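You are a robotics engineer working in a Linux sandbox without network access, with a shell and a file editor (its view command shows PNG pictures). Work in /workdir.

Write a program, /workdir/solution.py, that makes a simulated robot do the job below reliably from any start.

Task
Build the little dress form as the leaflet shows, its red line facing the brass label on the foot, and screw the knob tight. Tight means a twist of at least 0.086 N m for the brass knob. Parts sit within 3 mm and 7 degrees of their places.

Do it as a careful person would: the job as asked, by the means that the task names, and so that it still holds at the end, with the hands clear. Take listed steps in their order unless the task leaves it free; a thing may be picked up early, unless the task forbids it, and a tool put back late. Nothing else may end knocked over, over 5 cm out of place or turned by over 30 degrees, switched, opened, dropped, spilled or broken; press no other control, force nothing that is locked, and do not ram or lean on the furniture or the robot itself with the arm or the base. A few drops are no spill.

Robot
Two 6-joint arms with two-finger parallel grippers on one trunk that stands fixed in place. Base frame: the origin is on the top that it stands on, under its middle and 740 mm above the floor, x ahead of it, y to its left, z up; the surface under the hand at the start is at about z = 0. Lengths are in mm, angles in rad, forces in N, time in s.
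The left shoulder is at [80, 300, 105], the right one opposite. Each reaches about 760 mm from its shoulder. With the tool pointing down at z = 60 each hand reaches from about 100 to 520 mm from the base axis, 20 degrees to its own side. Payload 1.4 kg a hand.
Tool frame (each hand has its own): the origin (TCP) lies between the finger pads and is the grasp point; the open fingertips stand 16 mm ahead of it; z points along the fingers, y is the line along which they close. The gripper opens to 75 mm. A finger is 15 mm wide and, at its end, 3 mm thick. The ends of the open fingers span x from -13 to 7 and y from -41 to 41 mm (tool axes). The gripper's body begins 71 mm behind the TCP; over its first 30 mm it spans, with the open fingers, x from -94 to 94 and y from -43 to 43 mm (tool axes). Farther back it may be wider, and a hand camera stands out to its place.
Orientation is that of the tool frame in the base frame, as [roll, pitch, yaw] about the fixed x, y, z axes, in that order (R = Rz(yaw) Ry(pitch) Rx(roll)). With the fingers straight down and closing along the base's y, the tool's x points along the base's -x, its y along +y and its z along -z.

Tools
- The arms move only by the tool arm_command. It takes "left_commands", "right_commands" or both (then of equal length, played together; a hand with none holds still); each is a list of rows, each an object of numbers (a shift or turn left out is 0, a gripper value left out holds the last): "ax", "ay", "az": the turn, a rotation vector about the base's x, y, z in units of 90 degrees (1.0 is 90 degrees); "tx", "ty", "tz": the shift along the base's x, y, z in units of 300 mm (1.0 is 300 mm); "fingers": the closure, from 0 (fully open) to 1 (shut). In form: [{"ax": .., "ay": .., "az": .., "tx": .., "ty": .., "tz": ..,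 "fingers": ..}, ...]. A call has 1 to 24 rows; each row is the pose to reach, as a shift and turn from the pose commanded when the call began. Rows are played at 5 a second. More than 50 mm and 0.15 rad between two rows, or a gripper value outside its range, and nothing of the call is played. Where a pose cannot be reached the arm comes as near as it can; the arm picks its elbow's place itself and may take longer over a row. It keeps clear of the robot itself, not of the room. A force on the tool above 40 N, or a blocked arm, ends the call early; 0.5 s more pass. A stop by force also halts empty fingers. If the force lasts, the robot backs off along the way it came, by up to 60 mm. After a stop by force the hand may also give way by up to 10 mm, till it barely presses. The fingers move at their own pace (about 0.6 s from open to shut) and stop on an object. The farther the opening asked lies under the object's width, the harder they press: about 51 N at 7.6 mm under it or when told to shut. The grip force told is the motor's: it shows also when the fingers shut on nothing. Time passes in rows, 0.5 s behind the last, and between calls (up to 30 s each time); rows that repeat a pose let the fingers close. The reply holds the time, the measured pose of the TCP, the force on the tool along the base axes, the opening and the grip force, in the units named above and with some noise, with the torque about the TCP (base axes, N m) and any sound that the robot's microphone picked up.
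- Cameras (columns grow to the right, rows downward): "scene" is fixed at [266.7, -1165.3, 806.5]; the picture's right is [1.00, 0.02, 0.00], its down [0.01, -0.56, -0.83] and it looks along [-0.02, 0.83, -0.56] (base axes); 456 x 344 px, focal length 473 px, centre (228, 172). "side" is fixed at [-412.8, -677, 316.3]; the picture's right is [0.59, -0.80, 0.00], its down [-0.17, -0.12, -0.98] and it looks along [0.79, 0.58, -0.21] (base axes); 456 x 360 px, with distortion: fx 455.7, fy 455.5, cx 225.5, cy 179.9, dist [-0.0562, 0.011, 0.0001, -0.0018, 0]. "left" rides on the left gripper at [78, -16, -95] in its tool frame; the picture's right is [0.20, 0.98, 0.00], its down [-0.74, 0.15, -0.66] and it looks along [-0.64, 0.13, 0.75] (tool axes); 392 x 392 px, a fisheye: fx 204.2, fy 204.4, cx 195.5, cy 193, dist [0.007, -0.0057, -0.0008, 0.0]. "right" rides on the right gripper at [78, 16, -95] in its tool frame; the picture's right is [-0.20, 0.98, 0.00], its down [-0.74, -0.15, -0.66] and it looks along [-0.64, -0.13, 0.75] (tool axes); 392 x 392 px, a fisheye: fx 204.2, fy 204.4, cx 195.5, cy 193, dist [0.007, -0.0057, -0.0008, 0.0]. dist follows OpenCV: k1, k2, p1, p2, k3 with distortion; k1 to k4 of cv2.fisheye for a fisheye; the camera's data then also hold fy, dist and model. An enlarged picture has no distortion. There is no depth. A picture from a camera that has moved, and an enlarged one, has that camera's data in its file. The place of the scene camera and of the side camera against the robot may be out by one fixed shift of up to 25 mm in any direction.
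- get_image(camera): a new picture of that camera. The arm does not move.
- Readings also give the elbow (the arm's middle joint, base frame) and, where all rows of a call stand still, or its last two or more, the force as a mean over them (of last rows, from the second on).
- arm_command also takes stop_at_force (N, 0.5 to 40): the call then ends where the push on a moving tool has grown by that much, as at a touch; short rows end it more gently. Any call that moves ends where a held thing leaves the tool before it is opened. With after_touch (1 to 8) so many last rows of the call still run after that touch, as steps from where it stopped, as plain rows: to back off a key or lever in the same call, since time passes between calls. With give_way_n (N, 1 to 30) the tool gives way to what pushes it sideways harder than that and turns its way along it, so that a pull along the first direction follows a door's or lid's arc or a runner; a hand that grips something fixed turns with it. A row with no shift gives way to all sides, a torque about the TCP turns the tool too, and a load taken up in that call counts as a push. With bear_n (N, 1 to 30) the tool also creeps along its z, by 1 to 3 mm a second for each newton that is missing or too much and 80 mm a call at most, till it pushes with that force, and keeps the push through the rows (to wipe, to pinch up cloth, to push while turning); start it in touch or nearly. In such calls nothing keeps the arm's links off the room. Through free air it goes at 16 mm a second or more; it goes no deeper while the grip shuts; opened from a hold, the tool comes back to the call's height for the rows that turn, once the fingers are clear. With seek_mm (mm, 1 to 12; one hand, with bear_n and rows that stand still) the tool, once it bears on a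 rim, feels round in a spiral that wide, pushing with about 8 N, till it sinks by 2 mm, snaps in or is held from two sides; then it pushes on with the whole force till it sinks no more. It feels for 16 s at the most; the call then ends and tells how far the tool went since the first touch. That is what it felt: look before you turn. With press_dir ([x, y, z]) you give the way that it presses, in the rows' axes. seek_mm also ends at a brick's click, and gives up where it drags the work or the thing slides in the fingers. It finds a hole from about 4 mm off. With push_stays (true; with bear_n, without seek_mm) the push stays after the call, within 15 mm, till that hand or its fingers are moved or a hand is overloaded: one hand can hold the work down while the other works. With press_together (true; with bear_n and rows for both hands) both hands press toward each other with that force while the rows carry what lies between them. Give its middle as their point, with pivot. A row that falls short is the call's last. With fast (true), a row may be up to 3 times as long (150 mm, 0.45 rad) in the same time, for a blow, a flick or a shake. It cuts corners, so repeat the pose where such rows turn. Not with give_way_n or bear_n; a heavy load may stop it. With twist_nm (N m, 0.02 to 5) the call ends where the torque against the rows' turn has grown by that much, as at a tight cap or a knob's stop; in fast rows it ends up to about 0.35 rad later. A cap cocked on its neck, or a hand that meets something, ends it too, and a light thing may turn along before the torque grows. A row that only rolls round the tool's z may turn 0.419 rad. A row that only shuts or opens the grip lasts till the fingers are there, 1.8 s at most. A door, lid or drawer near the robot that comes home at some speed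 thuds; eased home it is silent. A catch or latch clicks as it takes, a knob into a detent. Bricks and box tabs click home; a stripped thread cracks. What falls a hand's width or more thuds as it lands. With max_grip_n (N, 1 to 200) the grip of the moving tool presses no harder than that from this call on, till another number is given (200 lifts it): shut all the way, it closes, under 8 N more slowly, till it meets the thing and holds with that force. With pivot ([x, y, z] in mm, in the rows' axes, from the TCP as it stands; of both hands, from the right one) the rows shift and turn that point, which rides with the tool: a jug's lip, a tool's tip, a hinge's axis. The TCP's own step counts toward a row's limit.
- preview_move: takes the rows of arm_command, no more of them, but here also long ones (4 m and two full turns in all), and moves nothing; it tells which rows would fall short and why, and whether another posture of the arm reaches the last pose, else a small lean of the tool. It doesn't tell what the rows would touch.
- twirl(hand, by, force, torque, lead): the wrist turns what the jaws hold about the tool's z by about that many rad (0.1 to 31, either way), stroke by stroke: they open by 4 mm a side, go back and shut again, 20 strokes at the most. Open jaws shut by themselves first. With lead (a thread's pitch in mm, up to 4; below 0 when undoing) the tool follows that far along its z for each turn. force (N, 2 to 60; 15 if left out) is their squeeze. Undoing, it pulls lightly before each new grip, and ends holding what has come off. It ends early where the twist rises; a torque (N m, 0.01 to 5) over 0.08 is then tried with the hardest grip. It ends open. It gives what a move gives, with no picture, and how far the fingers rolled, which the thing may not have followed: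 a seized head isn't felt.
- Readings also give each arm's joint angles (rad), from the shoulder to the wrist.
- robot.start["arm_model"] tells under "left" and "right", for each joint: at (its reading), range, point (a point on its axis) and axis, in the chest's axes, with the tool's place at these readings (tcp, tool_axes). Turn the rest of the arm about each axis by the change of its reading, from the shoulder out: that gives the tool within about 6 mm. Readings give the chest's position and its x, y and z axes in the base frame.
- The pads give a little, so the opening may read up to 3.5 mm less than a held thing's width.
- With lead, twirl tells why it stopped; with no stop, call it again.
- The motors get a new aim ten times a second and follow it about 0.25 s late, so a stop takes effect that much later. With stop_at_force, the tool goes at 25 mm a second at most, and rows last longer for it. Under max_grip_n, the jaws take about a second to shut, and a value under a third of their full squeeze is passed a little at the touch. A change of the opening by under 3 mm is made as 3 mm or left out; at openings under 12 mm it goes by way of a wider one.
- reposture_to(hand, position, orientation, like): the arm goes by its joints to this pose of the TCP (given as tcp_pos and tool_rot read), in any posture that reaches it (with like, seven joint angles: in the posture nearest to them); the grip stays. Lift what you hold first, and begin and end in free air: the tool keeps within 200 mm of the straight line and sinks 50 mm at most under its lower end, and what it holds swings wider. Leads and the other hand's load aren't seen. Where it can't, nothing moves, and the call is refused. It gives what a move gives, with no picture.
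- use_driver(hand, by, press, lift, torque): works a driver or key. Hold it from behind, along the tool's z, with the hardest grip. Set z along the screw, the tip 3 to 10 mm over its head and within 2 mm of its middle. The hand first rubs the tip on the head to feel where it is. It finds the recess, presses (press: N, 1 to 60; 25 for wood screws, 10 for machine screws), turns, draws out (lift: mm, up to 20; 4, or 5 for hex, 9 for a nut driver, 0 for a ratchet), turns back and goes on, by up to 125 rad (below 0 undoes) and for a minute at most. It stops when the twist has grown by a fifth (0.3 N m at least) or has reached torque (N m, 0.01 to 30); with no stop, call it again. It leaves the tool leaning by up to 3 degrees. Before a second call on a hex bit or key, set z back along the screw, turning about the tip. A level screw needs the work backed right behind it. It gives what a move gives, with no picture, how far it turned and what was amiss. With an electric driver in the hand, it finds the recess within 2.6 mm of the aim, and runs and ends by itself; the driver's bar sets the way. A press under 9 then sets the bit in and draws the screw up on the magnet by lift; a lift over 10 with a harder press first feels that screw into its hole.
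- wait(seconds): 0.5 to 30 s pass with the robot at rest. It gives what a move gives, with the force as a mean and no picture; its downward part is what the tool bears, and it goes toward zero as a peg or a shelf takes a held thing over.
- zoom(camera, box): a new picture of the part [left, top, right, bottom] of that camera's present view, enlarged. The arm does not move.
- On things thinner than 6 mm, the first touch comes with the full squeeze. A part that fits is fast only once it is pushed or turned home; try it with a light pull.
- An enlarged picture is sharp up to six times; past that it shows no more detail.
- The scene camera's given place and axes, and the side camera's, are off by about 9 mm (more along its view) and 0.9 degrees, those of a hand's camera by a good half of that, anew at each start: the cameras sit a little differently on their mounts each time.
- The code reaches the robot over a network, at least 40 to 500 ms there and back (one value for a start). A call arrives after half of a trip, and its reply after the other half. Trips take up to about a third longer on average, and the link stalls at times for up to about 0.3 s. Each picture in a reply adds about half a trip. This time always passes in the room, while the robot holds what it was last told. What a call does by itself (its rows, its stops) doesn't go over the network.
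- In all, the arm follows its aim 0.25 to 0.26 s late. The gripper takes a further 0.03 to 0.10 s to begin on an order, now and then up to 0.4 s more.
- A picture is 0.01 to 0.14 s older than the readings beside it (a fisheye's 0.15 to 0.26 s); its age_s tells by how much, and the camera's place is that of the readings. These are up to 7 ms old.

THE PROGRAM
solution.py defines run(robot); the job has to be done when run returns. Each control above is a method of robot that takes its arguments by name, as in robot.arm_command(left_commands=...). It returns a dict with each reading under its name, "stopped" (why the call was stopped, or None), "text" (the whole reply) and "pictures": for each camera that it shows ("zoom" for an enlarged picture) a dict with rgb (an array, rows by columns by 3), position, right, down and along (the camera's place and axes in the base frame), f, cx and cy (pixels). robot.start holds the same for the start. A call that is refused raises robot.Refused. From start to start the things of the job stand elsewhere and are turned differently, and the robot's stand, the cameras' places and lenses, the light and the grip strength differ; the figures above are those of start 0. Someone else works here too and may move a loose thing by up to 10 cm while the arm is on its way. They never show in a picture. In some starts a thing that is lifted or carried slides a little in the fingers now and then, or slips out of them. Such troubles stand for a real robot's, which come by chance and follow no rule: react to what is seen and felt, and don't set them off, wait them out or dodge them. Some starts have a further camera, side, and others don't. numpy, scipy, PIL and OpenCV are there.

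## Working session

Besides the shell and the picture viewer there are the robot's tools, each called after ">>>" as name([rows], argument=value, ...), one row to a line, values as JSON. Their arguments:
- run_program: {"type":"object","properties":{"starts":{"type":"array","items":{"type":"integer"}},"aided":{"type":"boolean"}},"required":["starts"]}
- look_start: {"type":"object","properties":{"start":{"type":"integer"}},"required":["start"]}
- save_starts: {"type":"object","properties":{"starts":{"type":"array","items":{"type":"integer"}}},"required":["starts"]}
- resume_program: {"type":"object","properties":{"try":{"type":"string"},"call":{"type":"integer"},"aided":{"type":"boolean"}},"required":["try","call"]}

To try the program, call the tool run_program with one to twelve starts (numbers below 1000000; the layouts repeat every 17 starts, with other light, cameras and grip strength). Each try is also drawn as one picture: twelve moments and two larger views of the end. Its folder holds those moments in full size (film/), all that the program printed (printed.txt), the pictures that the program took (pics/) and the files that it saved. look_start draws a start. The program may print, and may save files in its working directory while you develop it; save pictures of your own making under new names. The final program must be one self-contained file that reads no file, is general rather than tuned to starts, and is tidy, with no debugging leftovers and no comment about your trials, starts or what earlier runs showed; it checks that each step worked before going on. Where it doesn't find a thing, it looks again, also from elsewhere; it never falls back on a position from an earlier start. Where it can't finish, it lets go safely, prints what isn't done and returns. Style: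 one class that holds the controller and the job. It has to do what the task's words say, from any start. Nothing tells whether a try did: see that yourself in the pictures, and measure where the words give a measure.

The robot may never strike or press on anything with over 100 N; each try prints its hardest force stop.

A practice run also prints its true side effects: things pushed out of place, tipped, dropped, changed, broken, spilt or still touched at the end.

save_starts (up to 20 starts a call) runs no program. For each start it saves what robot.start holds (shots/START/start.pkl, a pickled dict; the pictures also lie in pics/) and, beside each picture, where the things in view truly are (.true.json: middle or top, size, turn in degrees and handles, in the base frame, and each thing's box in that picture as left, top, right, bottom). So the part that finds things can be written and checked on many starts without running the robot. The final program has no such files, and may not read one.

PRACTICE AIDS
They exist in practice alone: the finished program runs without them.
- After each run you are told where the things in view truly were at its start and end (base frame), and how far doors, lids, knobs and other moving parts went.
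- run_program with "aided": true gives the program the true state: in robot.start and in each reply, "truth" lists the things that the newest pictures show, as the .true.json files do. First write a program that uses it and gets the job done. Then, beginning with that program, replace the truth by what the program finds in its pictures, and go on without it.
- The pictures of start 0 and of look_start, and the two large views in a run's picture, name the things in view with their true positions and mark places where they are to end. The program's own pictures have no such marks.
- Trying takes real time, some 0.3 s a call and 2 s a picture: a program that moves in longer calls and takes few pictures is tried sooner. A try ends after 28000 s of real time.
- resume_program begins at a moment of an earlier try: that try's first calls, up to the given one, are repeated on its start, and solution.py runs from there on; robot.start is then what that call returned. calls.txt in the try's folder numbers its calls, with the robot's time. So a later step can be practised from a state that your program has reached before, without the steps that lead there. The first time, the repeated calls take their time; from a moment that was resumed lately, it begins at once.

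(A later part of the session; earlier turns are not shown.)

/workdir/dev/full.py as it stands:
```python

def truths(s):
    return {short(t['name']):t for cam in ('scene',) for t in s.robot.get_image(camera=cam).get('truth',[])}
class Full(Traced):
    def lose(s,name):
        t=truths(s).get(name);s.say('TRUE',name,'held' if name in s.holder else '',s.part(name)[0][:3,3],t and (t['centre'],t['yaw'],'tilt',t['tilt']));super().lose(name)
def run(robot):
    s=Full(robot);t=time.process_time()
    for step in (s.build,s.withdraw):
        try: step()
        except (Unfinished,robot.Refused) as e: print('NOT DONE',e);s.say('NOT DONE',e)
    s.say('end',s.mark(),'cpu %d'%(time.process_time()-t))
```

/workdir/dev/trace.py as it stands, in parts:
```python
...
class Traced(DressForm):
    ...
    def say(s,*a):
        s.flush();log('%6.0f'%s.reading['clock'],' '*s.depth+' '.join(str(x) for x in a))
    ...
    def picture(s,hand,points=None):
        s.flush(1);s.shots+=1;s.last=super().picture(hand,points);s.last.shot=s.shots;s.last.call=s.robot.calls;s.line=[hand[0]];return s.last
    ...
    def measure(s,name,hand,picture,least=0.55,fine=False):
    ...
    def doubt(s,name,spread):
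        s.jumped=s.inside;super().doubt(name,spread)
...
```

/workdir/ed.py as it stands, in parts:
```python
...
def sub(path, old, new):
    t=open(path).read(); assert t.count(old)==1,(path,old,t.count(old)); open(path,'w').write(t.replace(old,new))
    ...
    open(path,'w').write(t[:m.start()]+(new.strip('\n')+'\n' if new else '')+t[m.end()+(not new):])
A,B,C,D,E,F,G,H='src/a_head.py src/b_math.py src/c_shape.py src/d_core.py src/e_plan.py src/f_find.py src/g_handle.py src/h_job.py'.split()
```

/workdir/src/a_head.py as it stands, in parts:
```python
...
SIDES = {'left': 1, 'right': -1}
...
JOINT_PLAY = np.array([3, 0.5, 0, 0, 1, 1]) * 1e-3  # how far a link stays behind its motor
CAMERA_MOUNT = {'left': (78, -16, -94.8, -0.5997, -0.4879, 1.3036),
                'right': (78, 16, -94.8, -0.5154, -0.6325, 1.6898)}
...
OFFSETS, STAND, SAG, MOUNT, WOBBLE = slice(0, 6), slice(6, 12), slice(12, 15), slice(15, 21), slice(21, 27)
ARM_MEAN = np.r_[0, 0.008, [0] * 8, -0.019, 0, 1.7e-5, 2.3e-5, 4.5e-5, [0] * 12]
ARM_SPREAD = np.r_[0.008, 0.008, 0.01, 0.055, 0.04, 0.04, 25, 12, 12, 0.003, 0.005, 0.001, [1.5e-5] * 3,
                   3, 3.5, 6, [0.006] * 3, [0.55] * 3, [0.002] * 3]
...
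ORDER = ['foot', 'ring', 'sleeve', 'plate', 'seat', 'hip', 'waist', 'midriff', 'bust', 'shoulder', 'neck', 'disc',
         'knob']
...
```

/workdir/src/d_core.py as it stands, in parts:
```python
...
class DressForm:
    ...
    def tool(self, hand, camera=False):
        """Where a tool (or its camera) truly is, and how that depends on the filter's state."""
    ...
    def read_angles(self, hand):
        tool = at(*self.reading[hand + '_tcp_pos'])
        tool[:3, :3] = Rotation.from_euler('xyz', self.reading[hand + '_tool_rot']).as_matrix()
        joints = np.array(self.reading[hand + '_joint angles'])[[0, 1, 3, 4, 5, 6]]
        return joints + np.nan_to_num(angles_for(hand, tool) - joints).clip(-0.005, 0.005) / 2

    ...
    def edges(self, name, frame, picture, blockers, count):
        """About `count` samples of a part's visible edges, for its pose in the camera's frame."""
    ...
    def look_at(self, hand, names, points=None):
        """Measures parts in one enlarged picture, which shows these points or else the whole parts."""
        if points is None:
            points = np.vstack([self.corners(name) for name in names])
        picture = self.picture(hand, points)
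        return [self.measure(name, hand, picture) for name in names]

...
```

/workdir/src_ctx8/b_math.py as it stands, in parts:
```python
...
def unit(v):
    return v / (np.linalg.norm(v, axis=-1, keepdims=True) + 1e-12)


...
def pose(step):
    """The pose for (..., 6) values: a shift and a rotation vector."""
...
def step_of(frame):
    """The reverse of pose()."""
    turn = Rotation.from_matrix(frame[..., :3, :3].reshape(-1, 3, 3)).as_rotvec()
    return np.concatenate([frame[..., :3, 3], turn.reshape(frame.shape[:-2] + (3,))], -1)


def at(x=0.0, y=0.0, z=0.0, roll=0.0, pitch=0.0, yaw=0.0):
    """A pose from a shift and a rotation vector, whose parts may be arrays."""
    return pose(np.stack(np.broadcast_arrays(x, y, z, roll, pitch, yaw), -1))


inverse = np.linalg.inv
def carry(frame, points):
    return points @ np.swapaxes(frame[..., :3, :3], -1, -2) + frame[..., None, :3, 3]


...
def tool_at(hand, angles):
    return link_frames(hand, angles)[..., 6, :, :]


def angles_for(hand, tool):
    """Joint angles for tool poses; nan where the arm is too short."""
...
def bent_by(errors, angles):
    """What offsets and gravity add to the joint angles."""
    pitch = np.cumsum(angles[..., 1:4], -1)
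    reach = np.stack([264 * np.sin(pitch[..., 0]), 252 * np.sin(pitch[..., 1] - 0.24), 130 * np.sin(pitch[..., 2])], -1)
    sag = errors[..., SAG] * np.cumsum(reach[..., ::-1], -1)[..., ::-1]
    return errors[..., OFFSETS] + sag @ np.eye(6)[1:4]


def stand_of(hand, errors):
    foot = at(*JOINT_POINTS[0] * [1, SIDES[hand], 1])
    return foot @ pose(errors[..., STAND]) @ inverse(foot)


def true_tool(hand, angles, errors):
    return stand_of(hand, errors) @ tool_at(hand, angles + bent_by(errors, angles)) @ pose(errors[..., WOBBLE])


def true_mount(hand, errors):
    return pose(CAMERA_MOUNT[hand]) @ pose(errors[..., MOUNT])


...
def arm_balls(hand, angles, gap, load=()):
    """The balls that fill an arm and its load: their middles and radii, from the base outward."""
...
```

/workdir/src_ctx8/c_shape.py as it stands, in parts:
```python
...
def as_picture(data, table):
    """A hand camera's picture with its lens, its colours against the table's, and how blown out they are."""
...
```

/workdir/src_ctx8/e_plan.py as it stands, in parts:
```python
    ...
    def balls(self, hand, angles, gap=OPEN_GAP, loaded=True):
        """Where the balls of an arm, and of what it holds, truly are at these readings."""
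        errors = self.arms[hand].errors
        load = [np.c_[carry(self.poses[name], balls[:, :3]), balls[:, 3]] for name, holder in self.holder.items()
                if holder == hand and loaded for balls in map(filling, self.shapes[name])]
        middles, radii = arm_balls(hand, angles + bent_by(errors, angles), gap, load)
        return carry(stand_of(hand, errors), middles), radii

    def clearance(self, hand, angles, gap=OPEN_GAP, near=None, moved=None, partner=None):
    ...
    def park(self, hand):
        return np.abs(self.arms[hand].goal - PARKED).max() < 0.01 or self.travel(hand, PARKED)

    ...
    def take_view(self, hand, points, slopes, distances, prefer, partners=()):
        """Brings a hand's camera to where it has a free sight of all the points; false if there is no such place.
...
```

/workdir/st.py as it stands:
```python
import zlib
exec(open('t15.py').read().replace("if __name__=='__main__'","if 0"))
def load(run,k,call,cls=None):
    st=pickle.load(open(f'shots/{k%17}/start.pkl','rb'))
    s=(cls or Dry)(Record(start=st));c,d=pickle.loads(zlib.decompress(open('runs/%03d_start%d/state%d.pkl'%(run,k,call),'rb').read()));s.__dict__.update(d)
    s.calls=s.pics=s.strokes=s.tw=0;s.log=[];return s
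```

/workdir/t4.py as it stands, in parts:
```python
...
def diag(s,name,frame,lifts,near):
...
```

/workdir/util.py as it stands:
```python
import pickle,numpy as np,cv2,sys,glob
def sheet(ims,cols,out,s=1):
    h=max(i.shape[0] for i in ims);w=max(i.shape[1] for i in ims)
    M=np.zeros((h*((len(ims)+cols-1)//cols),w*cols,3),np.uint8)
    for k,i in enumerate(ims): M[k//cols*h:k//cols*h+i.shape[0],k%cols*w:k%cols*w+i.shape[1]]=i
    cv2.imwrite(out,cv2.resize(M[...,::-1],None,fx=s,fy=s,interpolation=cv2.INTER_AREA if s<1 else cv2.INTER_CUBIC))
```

>>> resume_program(try="052_start54", call=908)

```text
start 54: the program ran to its end; ended at 1517 s after 11 calls; force stops 0; side effects: form knob is still touched; picture: runs/055_start54/film.png
truly, at the start (base frame, mm): iron foot middle [221.0, 195.0, 42.0], turned -150.0 degrees; felt ring middle [489.0, 79.0, 9.0], turned -88.0 degrees; turned sleeve middle [468.0, 207.0, 18.0], turned 9.0 degrees; oval plate middle [223.0, 24.0, 11.0], turned 8.0 degrees; seat section middle [257.0, 469.0, 18.0], turned 86.0 degrees; hip section middle [421.0, -103.0, 19.0], turned -77.0 degrees; waist section middle [398.0, 93.0, 18.0], turned -102.0 degrees; midriff section middle [161.0, -173.0, 18.0], turned -85.0 degrees; bust section middle [379.0, 211.0, 20.0], turned -117.0 degrees; shoulder section middle [280.0, -279.0, 36.0], turned 5.0 degrees; neck section middle [552.0, 155.0, 9.0], turned 63.0 degrees; neck disc middle [305.0, 336.0, 5.0], turned -30.0 degrees; brass knob middle [308.0, 18.0, 11.0], turned 32.0 degrees; leaflet middle [665.0, 429.0, 133.0], turned -90.0 degrees; figure card middle [652.0, -71.0, 120.0], turned -96.0 degrees
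truly, at the end (base frame, mm): iron foot middle [221.0, 195.0, 42.0], turned -150.0 degrees; felt ring middle [221.0, 194.0, 29.0], turned -69.0 degrees; turned sleeve middle [222.0, 195.0, 56.0], turned 10.0 degrees; oval plate middle [222.0, 195.0, 86.0], turned 30.0 degrees; seat section middle [224.0, 193.0, 105.0], turned -150.0 degrees; hip section middle [226.0, 191.0, 132.0], turned -150.0 degrees; waist section middle [227.0, 191.0, 159.0], turned -150.0 degrees; midriff section middle [228.0, 192.0, 185.0], turned -150.0 degrees; bust section middle [229.0, 192.0, 213.0], turned -150.0 degrees; shoulder section middle [232.0, 188.0, 259.0], turned -149.0 degrees; neck section middle [233.0, 187.0, 263.0], turned 49.0 degrees; neck disc middle [233.0, 186.0, 277.0], turned -75.0 degrees; brass knob middle [235.0, 185.0, 302.0], turned 162.0 degrees
_pos: [227.1, 175.1, 319.9]
right_tool_rot: [1.324, 1.444, 1.986]
right_contact_force: [1.4, -4.6, -2.3]
right_wrist_torque: [0.0, 0.04, -0.02]
right_finger_gap: 39.8
right_finger_force: 0.0
right_joint angles: [1.468, 0.093, 0.0, 1.77, -0.337, 2.379, 0.091]
right_elbow: [64.9, -256.0, 368.1]
right joints allow a turn about the tool's z of: [1.92, 0.0]
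the right wrist leant on something, up to 11 N
chest position: [-0.1, 0.2, 104.9]
chest axes: [[1.0, 0.0, 0.0], [0.0, 1.0, 0.0], [0.0, 0.0, 1.0]]
```

```bash
cd /workdir && ./mk && cat > t29.py <<'E'
exec(open('st.py').read())
from util import sheet
s=load(52,54,908)
out,arms,_=pickle.load(open('runs/055_start54/o.pkl','rb'))
ims=[]
for k,d in out.items():
  if not k.endswith('z'): continue
  for nominal in (0,1):
    im=cv2.resize(d['rgb'],None,fx=1.4,fy=1.4)
    for h,(q,e) in arms.items():
        s.arms[h].errors=e*(1-nominal)
        m,r=s.balls(h,q,40)
        for p,rad in zip(m[:30],r):
            v=p-d['position'];z=v@d['along'];u=(np.array([v@d['right'],v@d['down']])/z*d['f']+[d['cx'],d['cy']])*1.4
            cv2.circle(im,tuple(int(x) for x in u),int(rad/z*d['f']*1.4),(255,0,0) if h=='left' else (0,255,0),1)
    ims.append(im)
sheet(ims,2,'v/a.png',1)
for h,(q,e) in arms.items(): print(h,np.round(e[:12],3))
E
python t29.py
```

```text
left [ -0.01  -0.01   0.01  -0.11  -0.     0.02 -30.82  -3.67   0.29   0.01  -0.01   0.  ]
right [ 0.    0.   -0.01  0.02 -0.02 -0.07  2.94 -2.46 -3.29  0.   -0.01  0.  ]
```

View /workdir/v/a.png

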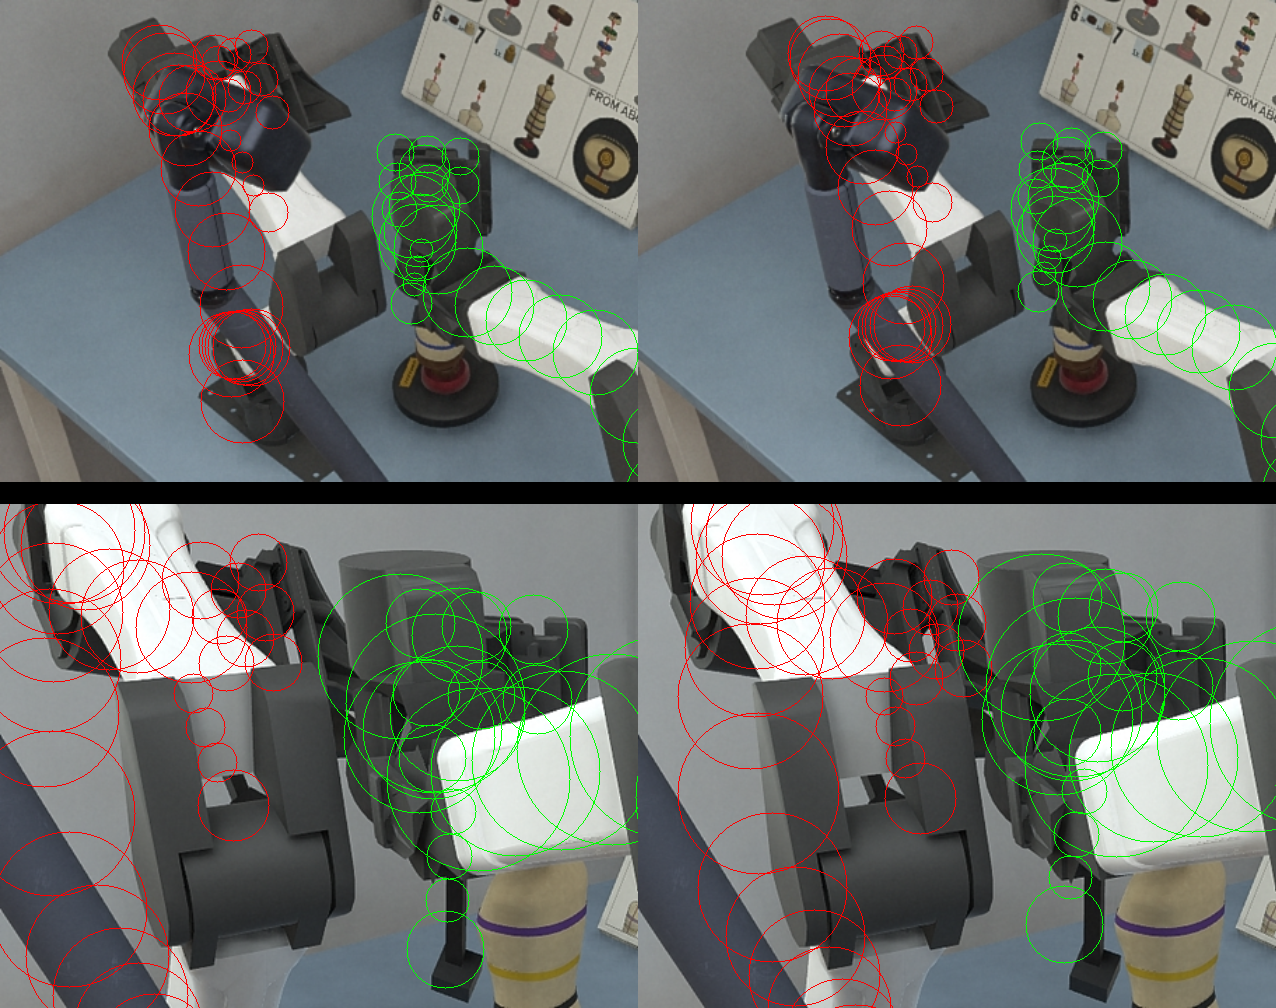

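```bash
cd /workdir && wc -l kin*.py && cat kin4.py | head -70 && cat kin6.py | head -60
```

```text
  42 kin.py
  32 kin2.py
  18 kin3.py
  15 kin4.py
  48 kin5.py
  14 kin6.py
 169 total
exec(open('off.py').read())
src=open('kin.py').read();exec(src[src.index('def grav'):src.index("R_=[]")])
D=pickle.load(open('D.pkl','rb'))
R_=[]
for d in D:
    L=pickle.load(open(d['run']+'/log.pkl','rb'))
    for h in SG:
        rows=[]
        for v in d['V']:
            if v['h']!=h or len(v['q'])<2 or min(v['q'])<.7: continue
            st=v['state'];qj=np.array(st[h+'_joint angles'])[[0,1,3,4,5,6]];qt=ik(h,st[h+'_tcp_pos'],rpy(st[h+'_tool_rot']))
            C=np.linalg.inv(v['H']+np.diag([1e-2]*3+[1e2]*3));qc=ik(h,*v['cmd'])
            rows.append(dict(qj=qj,qt=qt,tp=np.array(st[h+'_tcp_pos']),tR=rpy(st[h+'_tool_rot']),qc=qc if qc is not None else qj,C=C,R0=v['R0'],p0=v['p0'],R=v['R'],p=v['p'],tau=grav(h,qj)))
        R_.append((d['run'],h,rows))
pickle.dump(R_,open('kin4.pkl','wb'))
exec(open('kin5.py').read().replace("__name__=='__main__'","0"))
sd0=[.02,.03,.03,.06,.04,.04]+[4,4,6]+[.008]*3+[20,8,8]+[.005,.03,.005]
F['sag']=(lambda r:(r['Jq']*r['tau'])[:,1:4],[.003,.01,.02]);F['lag']=(lambda r:(r['Jq']*np.tanh(r['lag']/.004))[:,[0,1,4,5]],[.003]*4)
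X=score(['sag','lag'],(0,0,1),True)
k=0;E=[]
for run,h,rows in R_:
    if len(rows)<12: continue
    x=X[k]/np.array([1 if s>1 else 1000 for s in sd0+[0]*7]);k+=1
    src=open('kin.py').read();exec(src[src.index('def grav'):src.index("R_=[]")])
    e=[]
    for P0 in ([397,300*SG[h],120],[350,200*SG[h],60],[300,50*SG[h],100]):
        q=ik(h,P0,DOWN);q2=q+x[:6];q2[1:4]+=x[18:21]*grav(h,q)[1:4];p,R=fk(h,q2);B=np.array([60,300*SG[h],64]);Rb=rv(x[15:18]);e+=list(Rb@(p-B)+B+x[12:15]-P0)
    E.append(e);print(run[-7:],h[0],np.round(e,1),np.round(X[k-1][[0,1,2,3,4,5,12,13,14,15,16,17,18,19,20]],1))
print(np.mean(E,0),np.std(E,0))
```

```bash
cd /workdir && cat kin5.py; python - <<'E'
import pickle
R=pickle.load(open('kin4.pkl','rb'));print([(r[0][-8:],r[1][0],len(r[2])) for r in R])
E
python kin6.py | tail -22 | cut -c1-200
```

```text
exec(open('off.py').read())
src=open('kin.py').read();exec(src[src.index('def fit'):src.index("if __name__")])
R_=pickle.load(open('kin4.pkl','rb'))
MOUNT={}
for h in SG:
    A=np.array([np.r_[(r['p0']-p)@R,lg(R.T@r['R0'])] for _,hh,rows in R_ if hh==h for r in rows for p,R in [fk(h,r['qj'])]]);m=np.median(A,0);MOUNT[h]=(m[:3],rv(m[3:]));print(h,np.round(m,4).tolist())
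np.set_printoptions(linewidth=250,precision=2)
def prep(h,r,src):
    q=r['qj'];mp,mR=MOUNT[h]
    p,R,P,A=fk(h,q,True);pj,Rj=p+R@mp,R@mR
    pt,Rt=r['tp']+r['tR']@mp,r['tR']@mR
    d=src[1]*np.r_[(pt-pj)@Rj,lg(Rj.T@Rt)]+src[2]*np.r_[(r['p0']-pj)@Rj,lg(Rj.T@r['R0'])]
    x=r.get('x',np.zeros(18))
    # exact pose under the present estimate of the large terms
    p2,R2,P,A=fk(h,q+x[:6],True);Rb=rv(x[15:18]);B=P[0]
    pc,Rc=p2+R2@mp,R2@mR;pc,Rc=pc+Rc@x[6:9],Rc@rv(x[9:12]);pc,Rc=Rb@(pc-B)+B+x[12:15],Rb@Rc
    P=(P-B)@Rb.T+B+x[12:15];A=A@Rb.T
    Jq=np.array([np.r_[np.cross(A[j],pc-P[j])@Rc,A[j]@Rc] for j in range(6)]).T
    Jb=np.array([np.r_[e@Rc,0,0,0] for e in np.eye(3)]+[np.r_[np.cross(e,pc-P[0])@Rc,e@Rc] for e in np.eye(3)]).T
    r['J0']=np.c_[Jq,np.eye(6),Jb];r['Jq']=Jq;r['q']=q;r['lag']=r['qc']-q
    r['e']=np.r_[(r['p']-pc)@Rc,lg(Rc.T@r['R'])]-d+r['J0']@x
sd0=[.02,.02,.02,.05,.04,.04]+[4]*3+[.008]*3+[12,5,5]+[.005,.02,.005]
F={'sag':(lambda r:(r['Jq']*r['tau'])[:,1:],[.003,.003,.01,.02,.01]),
'sign':(lambda r:(r['Jq']*np.tanh(r['tau']/.05))[:,1:],[.003]*5),
'lag':(lambda r:r['Jq']*np.tanh(r['lag']/.004),[.003]*6),
'gain':(lambda r:r['Jq']*(r['q']-Q0),[.004]*6),
'sin1':(lambda r:np.c_[r['Jq']*np.sin(r['q']),r['Jq']*np.cos(r['q'])],[.004]*12),
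'sin2':(lambda r:np.c_[r['Jq']*np.sin(2*r['q']),r['Jq']*np.cos(2*r['q'])],[.002]*12),
}
def score(names,src,show=False):
    f=lambda r:np.concatenate([r['J0']]+[F[n][0](r) for n in names],1);sd=sd0+sum([F[n][1] for n in names],[])
    res=[];X=[]
    for run,h,rows in R_:
        if len(rows)<12: continue
        for it in range(2):
            for r in rows: prep(h,r,src)
            x=fit(rows,f,sd)[0]
            for r in rows: r['x']=x[:18]
        X.append(x*np.array([1 if s>1 else 1000 for s in sd]))
        for k in range(6):
            tr=[r for i,r in enumerate(rows) if i%6!=k];x,_,_=fit(tr,f,sd)
            res+=[r['e']-f(r)@x for r in rows[k::6]]
    res=np.array(res);print('%-28s'%'+'.join(names),src,1.48*np.median(abs(res),0)*[1,1,1,1000,1000,1000])
    if show: print(np.mean(X,0));print(np.std(X,0))
    return np.array(X)
if __name__=='__main__':
  for s in ((1,0,0),(0,1,0),(0,0,1),(.5,.5,0),(.33,.33,.33)): score(['sag','lag'],s)
  for n in ('sign','gain','sin1','sin2'): score(['sag','lag',n],(1,0,0),True)
[('5_start0', 'l', 27), ('5_start0', 'r', 20), ('7_start1', 'l', 26), ('7_start1', 'r', 16), ('_start11', 'l', 29), ('_start11', 'r', 22), ('_start15', 'l', 27), ('_start15', 'r', 19), ('7_start2', 'l', 32), ('7_start2', 'r', 16), ('7_start4', 'l', 23), ('7_start4', 'r', 16), ('7_start9', 'l', 20), ('7_start9', 'r', 17), ('_start13', 'l', 11), ('_start13', 'r', 11), ('_start14', 'l', 15), ('_start14', 'r', 15), ('8_start8', 'l', 14), ('8_start8', 'r', 4)]
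right [77.7489, 15.9987, -94.6777, -0.5154, -0.6325, 1.6898]
sag+lag                      (0, 0, 1) [0.6  0.52 0.5  2.   2.19 1.78]
[ -1.48   8.83  -2.08   8.42  -4.62  -4.4    0.43  -0.77  -2.44   0.71   0.44   0.31   3.3   -1.21  -1.26  -0.47 -19.33   0.02   0.67   1.21   4.09  -2.94  -0.51  -1.28  -1.53]
[ 6.03  4.28  6.8  46.08 24.15 29.75  2.17  2.82  5.42  5.14  4.08  3.89 10.8   2.57  2.35  2.35  4.1   0.41  0.18  1.04  1.89  0.63  0.45  0.44  0.43]
_start0 l [-1.1  0.8  1.6 -0.3  5.9  1.4  3.5 12.5 -0.3] [ -1.8   5.6  10.5  68.4  -2.4  -0.4  17.5   0.4  -3.   -2.5 -17.8   0.1   0.7  -0.9   6. ]
_start0 r [-0.8  1.6  0.5 -2.   5.1  0.5 -5.7  9.1 -0.6] [-13.7   8.4   0.3 -52.1 -50.9   1.9 -12.7  -2.1   0.8  -5.  -17.6  -0.9   0.8  -0.1   1.9]
_start1 l [-0.8 -0.8  1.1 -0.2  1.7  0.9  1.6  4.9 -1.3] [ -8.7  12.  -12.2  34.3 -18.7 -15.5   8.7  -1.3  -1.9   1.7 -21.4   0.6   0.6   3.    2.8]
_start1 r [-1.5 -0.2  0.  -1.1 -4.1 -0.5  0.9 -8.7 -2.7] [  2.3  10.4  -4.3  45.5  -2.1 -35.5  11.7   0.2  -3.8  -0.5 -21.9   0.1   0.5   2.1   2. ]
start11 l [ 0.  -0.6 -0.1 -0.1  0.5 -0.4 -0.   1.8 -2.4] [ -6.5   8.8  -5.1   6.8 -23.5 -13.2   3.8   0.6  -2.    2.5 -21.5   0.5   0.7   2.2   2.1]
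start11 r [-0.3 -1.4  0.  -0.4 -0.  -0.  -1.2  2.5 -1.8] [  3.5  13.5  -2.9 -28.3  13.4 -24.9  -5.3   0.7   0.9   2.2 -21.8   0.3   0.8   1.5   3.8]
start15 l [  0.1   0.9   0.2   0.6  -4.   -0.2  -1.8 -11.7  -1.6] [  6.2   2.5   0.4 -76.2  37.8  -4.6 -17.2  -3.3   2.3   0.5 -12.7  -0.4   1.    0.4   1.8]
start15 r [  0.3  -1.7   2.2   0.7  -7.5   2.1   3.6 -15.   -0.3] [  1.9  14.9 -14.6  80.5  -9.4   0.4  20.4  -3.8  -3.    1.  -21.3   0.1   0.6   3.1   4. ]
_start2 l [ 0.2 -0.3  0.5 -0.   0.5  0.4  0.   1.6 -0.9] [ -6.4   6.3  -3.4   5.7 -22.8  37.2   3.    3.   -0.5   2.  -14.    0.4   0.5   1.4   3.7]
_start2 r [-0.5  0.4  1.7 -0.7  0.3  1.6 -2.1 -0.5  1. ] [ -5.6  -0.7  -6.4   5.1 -30.8  24.5   0.3  -3.9  -1.8  -2.1 -11.1  -0.4   0.6   0.5   5.5]
_start4 l [ 0.  -0.5  0.1 -0.8 -2.3 -0.  -2.4 -5.3 -1.2] [  2.7   6.9   5.6 -45.1   2.8  25.   -7.1   1.1   1.8  -1.3 -18.6  -0.2   0.5   1.5   1.9]
_start4 r [-0.6 -0.4  0.8 -0.9 -2.2  0.7 -0.5 -4.7 -1.2] [ -8.7  13.9   1.4  19.1 -33.3 -25.1   6.   -1.8  -1.4  -1.  -24.5  -0.6   0.6   0.7   6. ]
_start9 l [-0.2  0.2 -0.3 -0.3 -0.1 -0.6 -0.1 -1.3 -2.5] [ -2.5   5.5  11.6 -20.9  -0.1 -20.1  -1.6  -1.5   0.2   0.6 -21.6   0.2   1.    0.1   8. ]
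_start9 r [ -0.6   0.7  -0.4  -0.2  -6.3  -1.3   3.3 -14.7  -4.6] [  1.3  11.7  -7.1  90.9 -12.6  71.4  22.2  -5.3  -6.4  -5.5 -19.7  -0.    0.6   1.9   5.1]
start14 l [ 0.6  0.1  2.2  1.1 -1.   1.7  0.3 -3.3 -0.5] [  3.3  12.5  -6.3 -20.6  14.9 -10.   -3.4  -1.6   1.    0.6 -23.3  -0.2   0.7   1.4   7. ]
start14 r [-0.3 -1.1 -0.1  0.5 -1.  -0.6  1.2  0.7 -2.4] [ 10.3   4.9   1.6 -12.3  43.2 -26.8  -1.6   3.6   0.    1.3 -14.2   0.7   0.8   0.7   3.2]
_start8 l [-0.3  0.8  0.8  1.8  3.6  0.2  5.   6.8 -1.9] [ -2.9  13.   -4.2  42.4  16.  -59.2  11.2  -5.5  -4.9  -2.6 -25.6   0.1   0.3   1.    4.8]
[-0.33 -0.09  0.64 -0.13 -0.65  0.36  0.33 -1.5  -1.48] [0.51 0.86 0.83 0.87 3.52 0.92 2.56 7.68 1.21]
```

```bash
cd /workdir && cat > t29.py <<'E'
exec(open('st.py').read())
from util import sheet
s=load(52,54,908)
out,arms,_=pickle.load(open('runs/055_start54/o.pkl','rb'))
ims=[]
for k,d in out.items():
  if not k.endswith('z'): continue
  for mode in (0,1):
    im=cv2.resize(d['rgb'],None,fx=1.4,fy=1.4)
    for h,(q,e) in arms.items():
        if mode==0: q2=angles_for(h,true_tool(h,q,e))
        else: 
            q2=angles_for(h,stand_of(h,e)@tool_at(h,q));q2=q2+bent_by(e,q2)
        print(h,q,q2)
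        m,r=arm_balls(h,q2,40)
        for p,rad in zip(m[:30],r):
            v=p-d['position'];z=v@d['along'];u=(np.array([v@d['right'],v@d['down']])/z*d['f']+[d['cx'],d['cy']])*1.4
            cv2.circle(im,tuple(int(x) for x in u),int(rad/z*d['f']*1.4),(255,0,0) if h=='left' else (0,255,0),1)
    ims.append(im)
sheet(ims,2,'v/a.png',1)
E
python t29.py | head -4
```

```text
left [-1.13 -0.82  2.04  1.17  0.53  0.04] [-1.52 -0.65  1.89  1.81  0.32 -0.77]
right [ 1.46  0.09  1.77 -0.34  2.38  0.09] [ 1.47  0.09  1.8  -0.34  2.36  0.01]
left [-1.13 -0.82  2.04  1.17  0.53  0.04] [-1.55 -0.64  1.91  1.84  0.37 -0.85]
right [ 1.46  0.09  1.77 -0.34  2.38  0.09] [ 1.47  0.09  1.8  -0.34  2.36  0.01]
```

View /workdir/v/a.png

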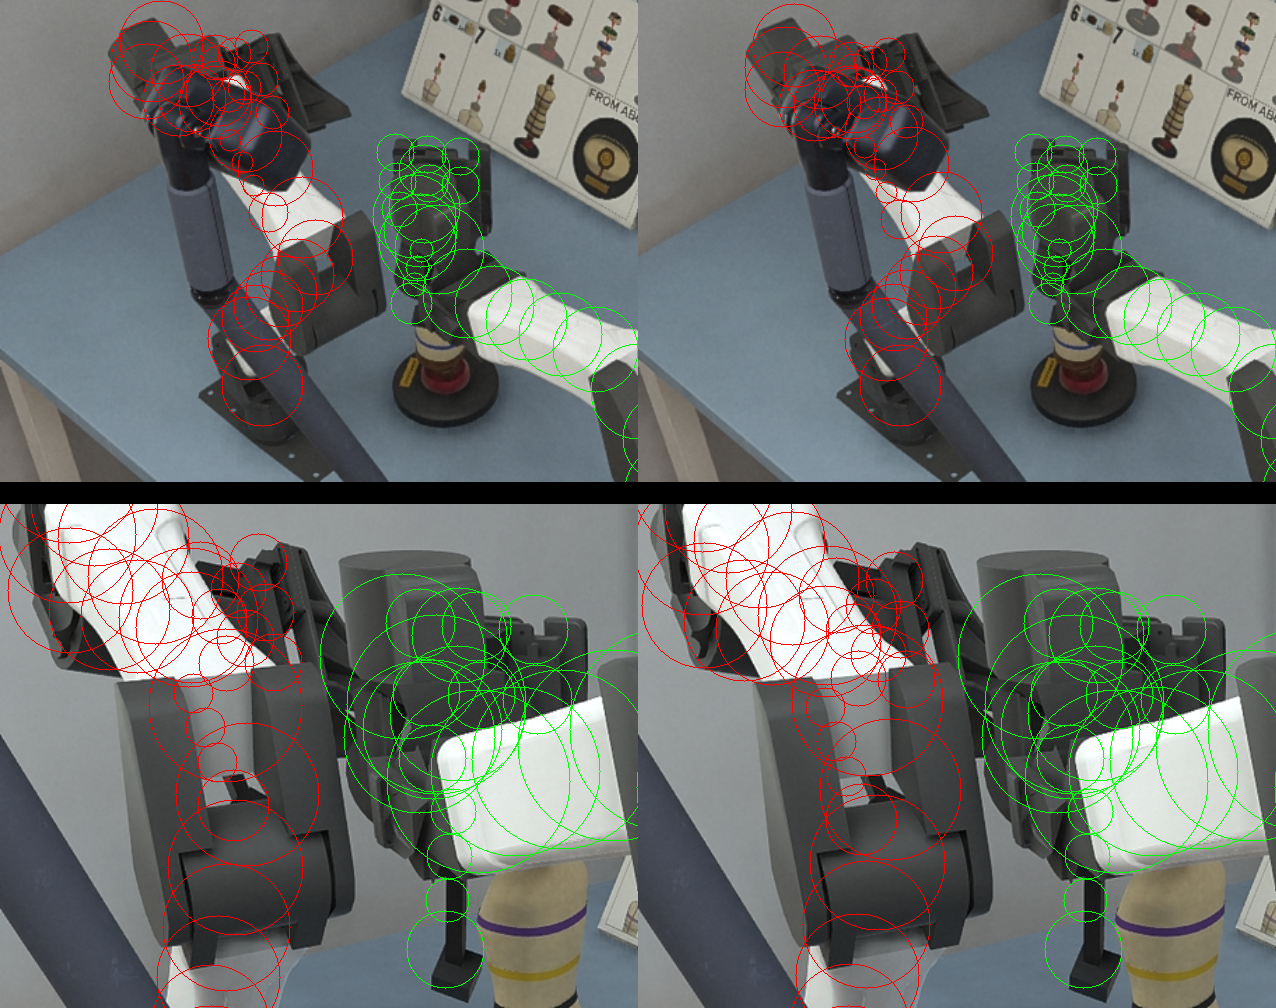

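```bash
cd /workdir && ls runs/053_start54/pics | head -5; cat > t30.py <<'E'
exec(open('st.py').read())
import glob,json
from util import sheet
s=load(52,54,908)
fs=[f for f in sorted(glob.glob('runs/053_start54/pics/*zoom*.png'))]
f=fs[2];d=json.load(open(f[:-4]+'.json'));print(f,{k:v for k,v in d.items() if k not in('text',)})
d['rgb']=cv2.imread(f)[...,::-1].copy();h='left';e=s.arms[h].errors
cam=np.eye(4);cam[:3,:3]=np.c_[d['right'],d['down'],d['along']];cam[:3,3]=d['position']
q=angles_for(h,cam@inverse(pose(CAMERA_MOUNT[h])));print(q)
e=e.copy();e[WOBBLE]=0
pic=as_picture(d,s.arms[h].table);ims=[]
for mode in (0,1,2):
    if mode==0: T=true_tool(h,q,e)
    elif mode==1:
        q2=angles_for(h,stand_of(h,e)@tool_at(h,q));T=tool_at(h,q2+bent_by(e,q2))
    else:
        e2=e.copy();e2[6:9]=0
        q2=angles_for(h,at(*e[6:9])@tool_at(h,q));T=true_tool(h,q2,e2)
    C=T@true_mount(h,e);im=d['rgb'].copy()
    for n in('shoulder','neck','disc','knob'):
        ed=s.edges(n,inverse(C)@s.poses[n],pic,[],200)
        if ed:
            for p in ed.pixel: cv2.circle(im,tuple(int(x) for x in p),2,(0,255,0),-1)
    ims.append(im)
sheet(ims,3,'v/a.png',.6)
E
python t30.py
```

```text
1000_zoom.json
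1000_zoom.png
1001_zoom.json
1001_zoom.png
1002_zoom.json
runs/053_start54/pics/1002_zoom.png {'position': [129.7, 278.0, 274.8], 'right': [-0.2665, 0.5829, -0.7676], 'down': [-0.4157, 0.649, 0.6371], 'along': [0.8696, 0.4889, 0.0693], 'f': 232.1, 'cx': 497.6, 'cy': 497.6, 'age_s': 0.223}
[-1.12 -0.83  2.04  1.16  0.54  0.04]
```

View /workdir/v/a.png

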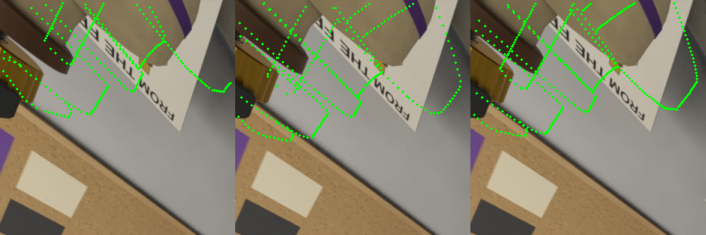

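```bash
cd /workdir && ls runs/053_start54/pics | grep json | sort -n | head -8 | tr '\n' ' '; sed -i "s/^fs=.*/fs=sorted(glob.glob('runs\/053_start54\/pics\/*zoom*.png'),key=lambda f:int(f.split('\/')[-1].split('_')[0]));fs=[f for f in fs if abs(json.load(open(f[:-4]+'.json'))['position'][1]-278)<9 and int(f.split('\/')[-1].split('_')[0])>905]/; s/^f=fs\[2\]/f=fs[0]/; s/'v\/a.png',.6/'v\/a.png',1/" t30.py; python t30.py
```

```text
972_zoom.json 976_zoom.json 980_zoom.json 981_zoom.json 997_zoom.json 998_zoom.json 999_zoom.json 1000_zoom.json runs/053_start54/pics/981_zoom.png {'position': [127.1, 272.9, 275.7], 'right': [-0.2536, 0.6091, -0.7514], 'down': [-0.4247, 0.6278, 0.6523], 'along': [0.8691, 0.4846, 0.0996], 'f': 216.7, 'cx': 464.4, 'cy': 464.4, 'age_s': 0.24}
[-1.11 -0.86  2.03  1.16  0.54  0.04]
```

View /workdir/v/a.png

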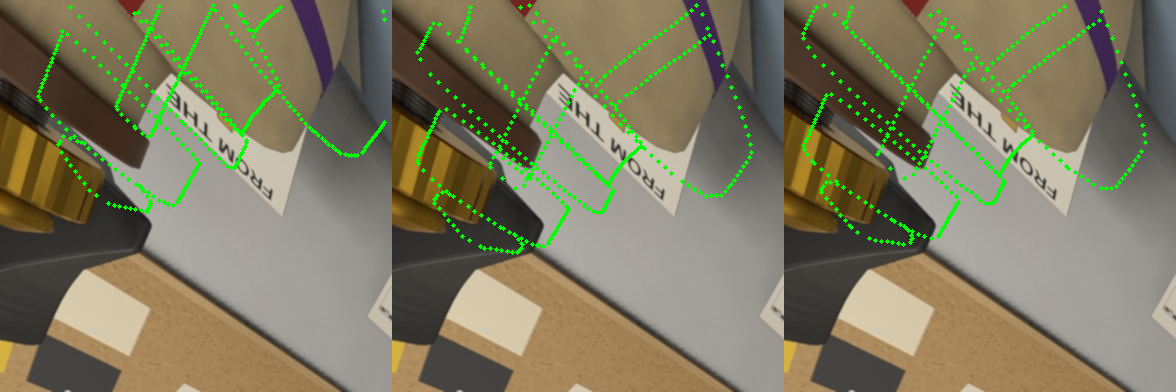

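```bash
cd /workdir && cat > k5.py <<'E'
import pickle,sys
exec(open('src/a_head.py').read()+open('src/b_math.py').read())
np.set_printoptions(linewidth=200,precision=2,suppress=True)
R_=pickle.load(open('kin4.pkl','rb'))
def T(p,R): M=np.eye(4);M[:3,:3]=R;M[:3,3]=p;return M
sets=[]
for run,h,rows in R_:
    if len(rows)<12: continue
    q=np.array([angles_for(h,T(r['p0'],r['R0'])@inverse(pose(CAMERA_MOUNT[h]))) for r in rows]);qj=np.array([r['qj'] for r in rows])
    q=np.where(np.isnan(q)|(abs(q-qj)>.02),qj,q);qc=np.array([r['qc'] for r in rows])
    sets.append(Record(run=run[-7:],h=h,q=q,qc=qc,cam=np.array([T(r['p'],r['R']) for r in rows]),C=np.array([r['C'] for r in rows])))
def safe(h,Tl,q): 
    a=angles_for(h,Tl);return np.where(np.isnan(a),q,a)
def model(kind,s,e):
    h=s.h;e=e[...,None,:];q=s.q+0*e[...,:6];qc=s.qc+0*q
    if kind=='H1':
        t=true_tool(h,q-JOINT_PLAY*np.tanh((qc-q)/.004),e)
    elif kind=='H2':  # all of the stand before
        q,qc=[safe(h,stand_of(h,e)@tool_at(h,x),x) for x in(q,qc)];q=q-JOINT_PLAY*np.tanh((qc-q)/.004);t=tool_at(h,q+bent_by(e,q))
    elif kind=='H3':  # shift before, turn after
        e2=e.copy();e2[...,6:9]=0
        q,qc=[safe(h,at(*np.moveaxis(e[...,6:9],-1,0))@tool_at(h,x),x) for x in(q,qc)];t=true_tool(h,q-JOINT_PLAY*np.tanh((qc-q)/.004),e2)
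    return t@true_mount(h,e)
def fit(kind,s,use,noise,mean=ARM_MEAN,spread=ARM_SPREAD):
    e=mean.copy();n=21;W=np.linalg.cholesky(inverse(s.C+np.diag(noise**2))).swapaxes(1,2);w=np.ones(len(s.q))
    for it in range(6):
        E=e+np.vstack([np.zeros(27),np.diag(spread*1e-3)[:n]])
        r=step_of(inverse(model(kind,s,E))@s.cam);z=(W@r[...,None])[...,0]
        if it: w=1/np.sqrt(1+(z[0]**2).sum(1)/15)
        J=((z[1:]-z[0])*1e3*(w*use)[:,None]).reshape(n,-1).T;b=(z[0]*(w*use)[:,None]).ravel()
        x=((e-mean)/spread)[:n];e[:n]+=np.linalg.solve(J.T@J+np.eye(n),-J.T@b-x)*spread[:n]
    return e,r[0],z[0]
if __name__=='__main__':
  noise=np.array([.55]*3+[.002]*3)
  for kind in('H1','H2','H3'):
    res=[];per=[];X=[]
    for s in sets:
        o=[]
        for k in range(5):
            use=np.arange(len(s.q))%5!=k;e,r,z=fit(kind,s,use,noise);res+=list(r[~use]);o+=list((z[~use]**2).sum(1))
        per.append(np.median(o));X.append(e[:21]*np.where(ARM_SPREAD[:21]>1,1,np.where(ARM_SPREAD[:21]<1e-4,1e6,1e3)))
    print(kind,1.48*np.median(np.abs(res),0)*[1,1,1,1e3,1e3,1e3],'%.2f'%np.mean(per),np.round(per,1));print('  ',np.mean(X,0));print('  ',np.std(X,0))
  print([int(x[3]) for x in X])
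E
python k5.py
```

```text
H1 [0.53 0.5  0.55 2.01 2.37 1.71] 2.67 [4.5 1.4 3.  2.3 1.9 1.6 4.4 3.1 3.2 3.  2.4 2.4 2.2 5.3 1.1 1.  2.5]
   [ -1.28   7.11  -0.42   8.87  -4.32  -4.32   3.18  -1.26  -1.22  -0.3  -19.04   0.01  19.04  13.46  39.97   0.42  -0.86  -2.39   0.34   0.45   0.24]
   [ 6.04  2.6   4.58 46.07 24.04 30.18 10.81  2.62  2.32  2.21  3.25  0.1   3.56  6.86  7.17  2.11  2.8   5.44  4.96  3.72  3.61]
H2 [0.56 0.49 0.55 1.93 2.41 1.64] 2.67 [3.9 1.6 3.4 2.1 1.9 1.4 4.8 2.1 3.3 2.9 2.4 2.3 2.1 6.4 1.1 0.9 2.8]
   [ -1.34   6.46   0.15   9.26  -3.58  -4.37   3.57  -1.24  -1.19  -0.18 -19.97   0.01  20.97  13.95  40.97   0.41  -0.89  -2.37   0.19   0.59   0.37]
   [ 6.14  2.71  4.53 46.27 23.91 30.23 10.99  2.6   2.31  1.96  3.62  0.1   4.08  6.3   6.89  2.11  2.79  5.46  5.14  3.7   3.61]
H3 [0.56 0.5  0.55 1.9  2.39 1.7 ] 2.61 [5.2 1.4 3.3 2.3 2.2 1.5 4.5 2.2 3.2 2.9 2.4 2.2 2.2 4.8 1.1 0.9 2.5]
   [ -1.12   6.9    0.18   9.36  -3.39  -4.49   3.55  -1.24  -1.27  -0.14 -20.28   0.01  20.77  13.76  40.81   0.42  -0.89  -2.38   0.11   0.59   0.37]
   [ 6.17  2.81  4.44 46.43 23.94 30.18 11.09  2.63  2.55  1.98  3.98  0.1   3.9   6.4   7.22  2.13  2.79  5.46  5.12  3.71  3.61]
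[71, -53, 35, 45, 5, -27, -75, 81, 5, 4, -44, 21, -17, 91, -18, -11, 43]
```

```bash
cd /workdir && cp -r src src_ctx9 && cat ed.py && PYTHONPATH=. python - <<'E'
from ed import *
sub(E,"""        middles, radii = arm_balls(hand, angles + bent_by(errors, angles), gap, load)
        return carry(stand_of(hand, errors), middles), radii
""","""        true = angles_for(hand, true_tool(hand, angles, errors))
        return arm_balls(hand, np.where(np.isnan(true), angles, true), gap, load)
""")
E
cat > dev/x3.py <<'E'
import copy
def radius(q):
    c=np.cumsum(q[...,1:4],-1);return 20+264*np.sin(c[...,0])+252*np.sin(c[...,1]-.24)+74*np.sin(c[...,2])
_room=room_in_joints
def run(robot):
    global room_in_joints
    s=Full(robot);s.record=False;s.keep=False;rows=[]
    for hand in SIDES: s.park(hand)
    points=(s.poses['foot']@at(z=[60,150,250]))[:,:3,3]
    for hand,n in (('left',46),):
      arm=s.arms[hand]
      for k in range(n):
        lo,hi=[(85,130),(130,190),(190,280),(280,600)][k%4];side=unit(s.random.normal(size=3))
        def band(q): return np.where((radius(q)>lo)&(radius(q)<hi),_room(q),-1) if q.ndim==2 and len(q)==20000 else _room(q)
        room_in_joints=band
        if not s.take_view(hand,points,(0,60),(190,450),lambda t:2*t@side): continue
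        saved=copy.deepcopy((s.cov,s.poses,arm.errors))
        s.cov[:]=0;i=np.arange(len(s.cov))[arm.slot][WOBBLE];s.cov[i,i]=np.array([5,5,5,.03,.03,.03])**2
        for name in ORDER: s.doubt(name,[.3,.3,.1,.001,.001,.01])
        s.leeway=lambda name:np.zeros(6)
        p=s.picture(hand);r=[s.measure(m,hand,p,.7) for m in ['shoulder','bust','hip','seat','foot']]
        for names in (['bust','shoulder','midriff'],['foot','ring'],['seat','hip','plate']): r+=s.look_at(hand,names)
        cam,J=s.tool(hand,True)
        rows.append(Record(q=s.read_angles(hand),heading=arm.heading.copy(),aim=arm.aim,cam=cam,C=J@s.cov@J.T,r=r))
        s.say(k,'%.0f'%radius(arm.angles),r.count(True),r.count(False),arm.errors[WOBBLE]*[1,1,1,1e3,1e3,1e3],'leant' in s.reading['text'])
        s.cov,s.poses,arm.errors=saved
        pickle.dump(rows,open('rows.pkl','wb'))
    s.park('left')
E
./mkr 52 54 908 dev/tools.py dev/trace.py dev/full.py dev/x3.py
```

```text
import re
def sub(path, old, new):
    t=open(path).read(); assert t.count(old)==1,(path,old,t.count(old)); open(path,'w').write(t.replace(old,new))
def method(path,name,new):
    t=open(path).read()
    m=re.search(r'    def %s\(.*?(?=\n    def |\n    @static|\n    # ---|\Z)'%name,t,re.S);assert m,name
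    open(path,'w').write(t[:m.start()]+(new.strip('\n')+'\n' if new else '')+t[m.end()+(not new):])
A,B,C,D,E,F,G,H='src/a_head.py src/b_math.py src/c_shape.py src/d_core.py src/e_plan.py src/f_find.py src/g_handle.py src/h_job.py'.split()
```

>>> resume_program(try="052_start54", call=908)

```text
start 54: the program ran to its end; ended at 1588 s after 49 calls; force stops 0; side effects: none; picture: runs/056_start54/film.png
truly, at the start (base frame, mm): iron foot middle [221.0, 195.0, 42.0], turned -150.0 degrees; felt ring middle [489.0, 79.0, 9.0], turned -88.0 degrees; turned sleeve middle [468.0, 207.0, 18.0], turned 9.0 degrees; oval plate middle [223.0, 24.0, 11.0], turned 8.0 degrees; seat section middle [257.0, 469.0, 18.0], turned 86.0 degrees; hip section middle [421.0, -103.0, 19.0], turned -77.0 degrees; waist section middle [398.0, 93.0, 18.0], turned -102.0 degrees; midriff section middle [161.0, -173.0, 18.0], turned -85.0 degrees; bust section middle [379.0, 211.0, 20.0], turned -117.0 degrees; shoulder section middle [280.0, -279.0, 36.0], turned 5.0 degrees; neck section middle [552.0, 155.0, 9.0], turned 63.0 degrees; neck disc middle [305.0, 336.0, 5.0], turned -30.0 degrees; brass knob middle [308.0, 18.0, 11.0], turned 32.0 degrees; leaflet middle [665.0, 429.0, 133.0], turned -90.0 degrees; figure card middle [652.0, -71.0, 120.0], turned -96.0 degrees
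truly, at the end (base frame, mm): iron foot middle [221.0, 195.0, 42.0], turned -150.0 degrees; felt ring middle [221.0, 194.0, 29.0], turned -69.0 degrees; turned sleeve middle [222.0, 195.0, 56.0], turned 10.0 degrees; oval plate middle [221.0, 195.0, 85.0], turned 30.0 degrees; seat section middle [223.0, 194.0, 104.0], turned -150.0 degrees; hip section middle [223.0, 194.0, 131.0], turned -150.0 degrees; waist section middle [223.0, 195.0, 158.0], turned -150.0 degrees; midriff section middle [222.0, 197.0, 184.0], turned -150.0 degrees; bust section middle [221.0, 199.0, 212.0], turned -150.0 degrees; shoulder section middle [222.0, 198.0, 258.0], turned -149.0 degrees; neck section middle [223.0, 196.0, 262.0], turned 49.0 degrees; neck disc middle [222.0, 196.0, 276.0], turned -74.0 degrees; brass knob middle [223.0, 196.0, 301.0], turned 162.0 degrees
```

```bash
cd /workdir && grep -v '^ *p[0-9]' runs/056_start54/log.txt | cut -c1-110 | awk '{$1=""; print}' | uniq -c | head -50
```

```text
      1  arrive left [ 7.02 11.55 2.81]
      1  0 109 11 2 [ -0.32 0.74 1.05 -14.72 -12.07 15.31] False
      8  take_view FAILED left
      1  9 180 12 1 [-0.03 -1.17 1.41 -0.48 19.48 0.47] False
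      3  take_view FAILED left
      1  13 168 12 1 [-0.14 -0.52 0.65 -8.43 12.43 4.92] False
      7  take_view FAILED left
      1  21 173 10 3 [-1.4 -0.32 -0.35 -6.32 7.43 16.49] False
     11  take_view FAILED left
      1  arrive left [ 5.11 3.2 -4.43]
      1  33 145 5 7 [ 0.52 -4.54 2.19 -13.86 4.76 -73.63] False
      2  take_view FAILED left
      1  arrive left [5.74 3.71 2.65]
      1  36 110 11 2 [ 0.09 -0.54 3.91 -9.9 -16.28 19.28] False
      3  take_view FAILED left
      1  40 128 12 1 [-2.17 -1.75 -0.2 0.71 3.08 15.06] False
      1  take_view FAILED left
      1  42 190 11 2 [ 0.74 -0.61 3.16 -10.99 2.46 3.74] False
      3  take_view FAILED left
      1  arrive left [-1.36 -5.52 5.1 ]
```

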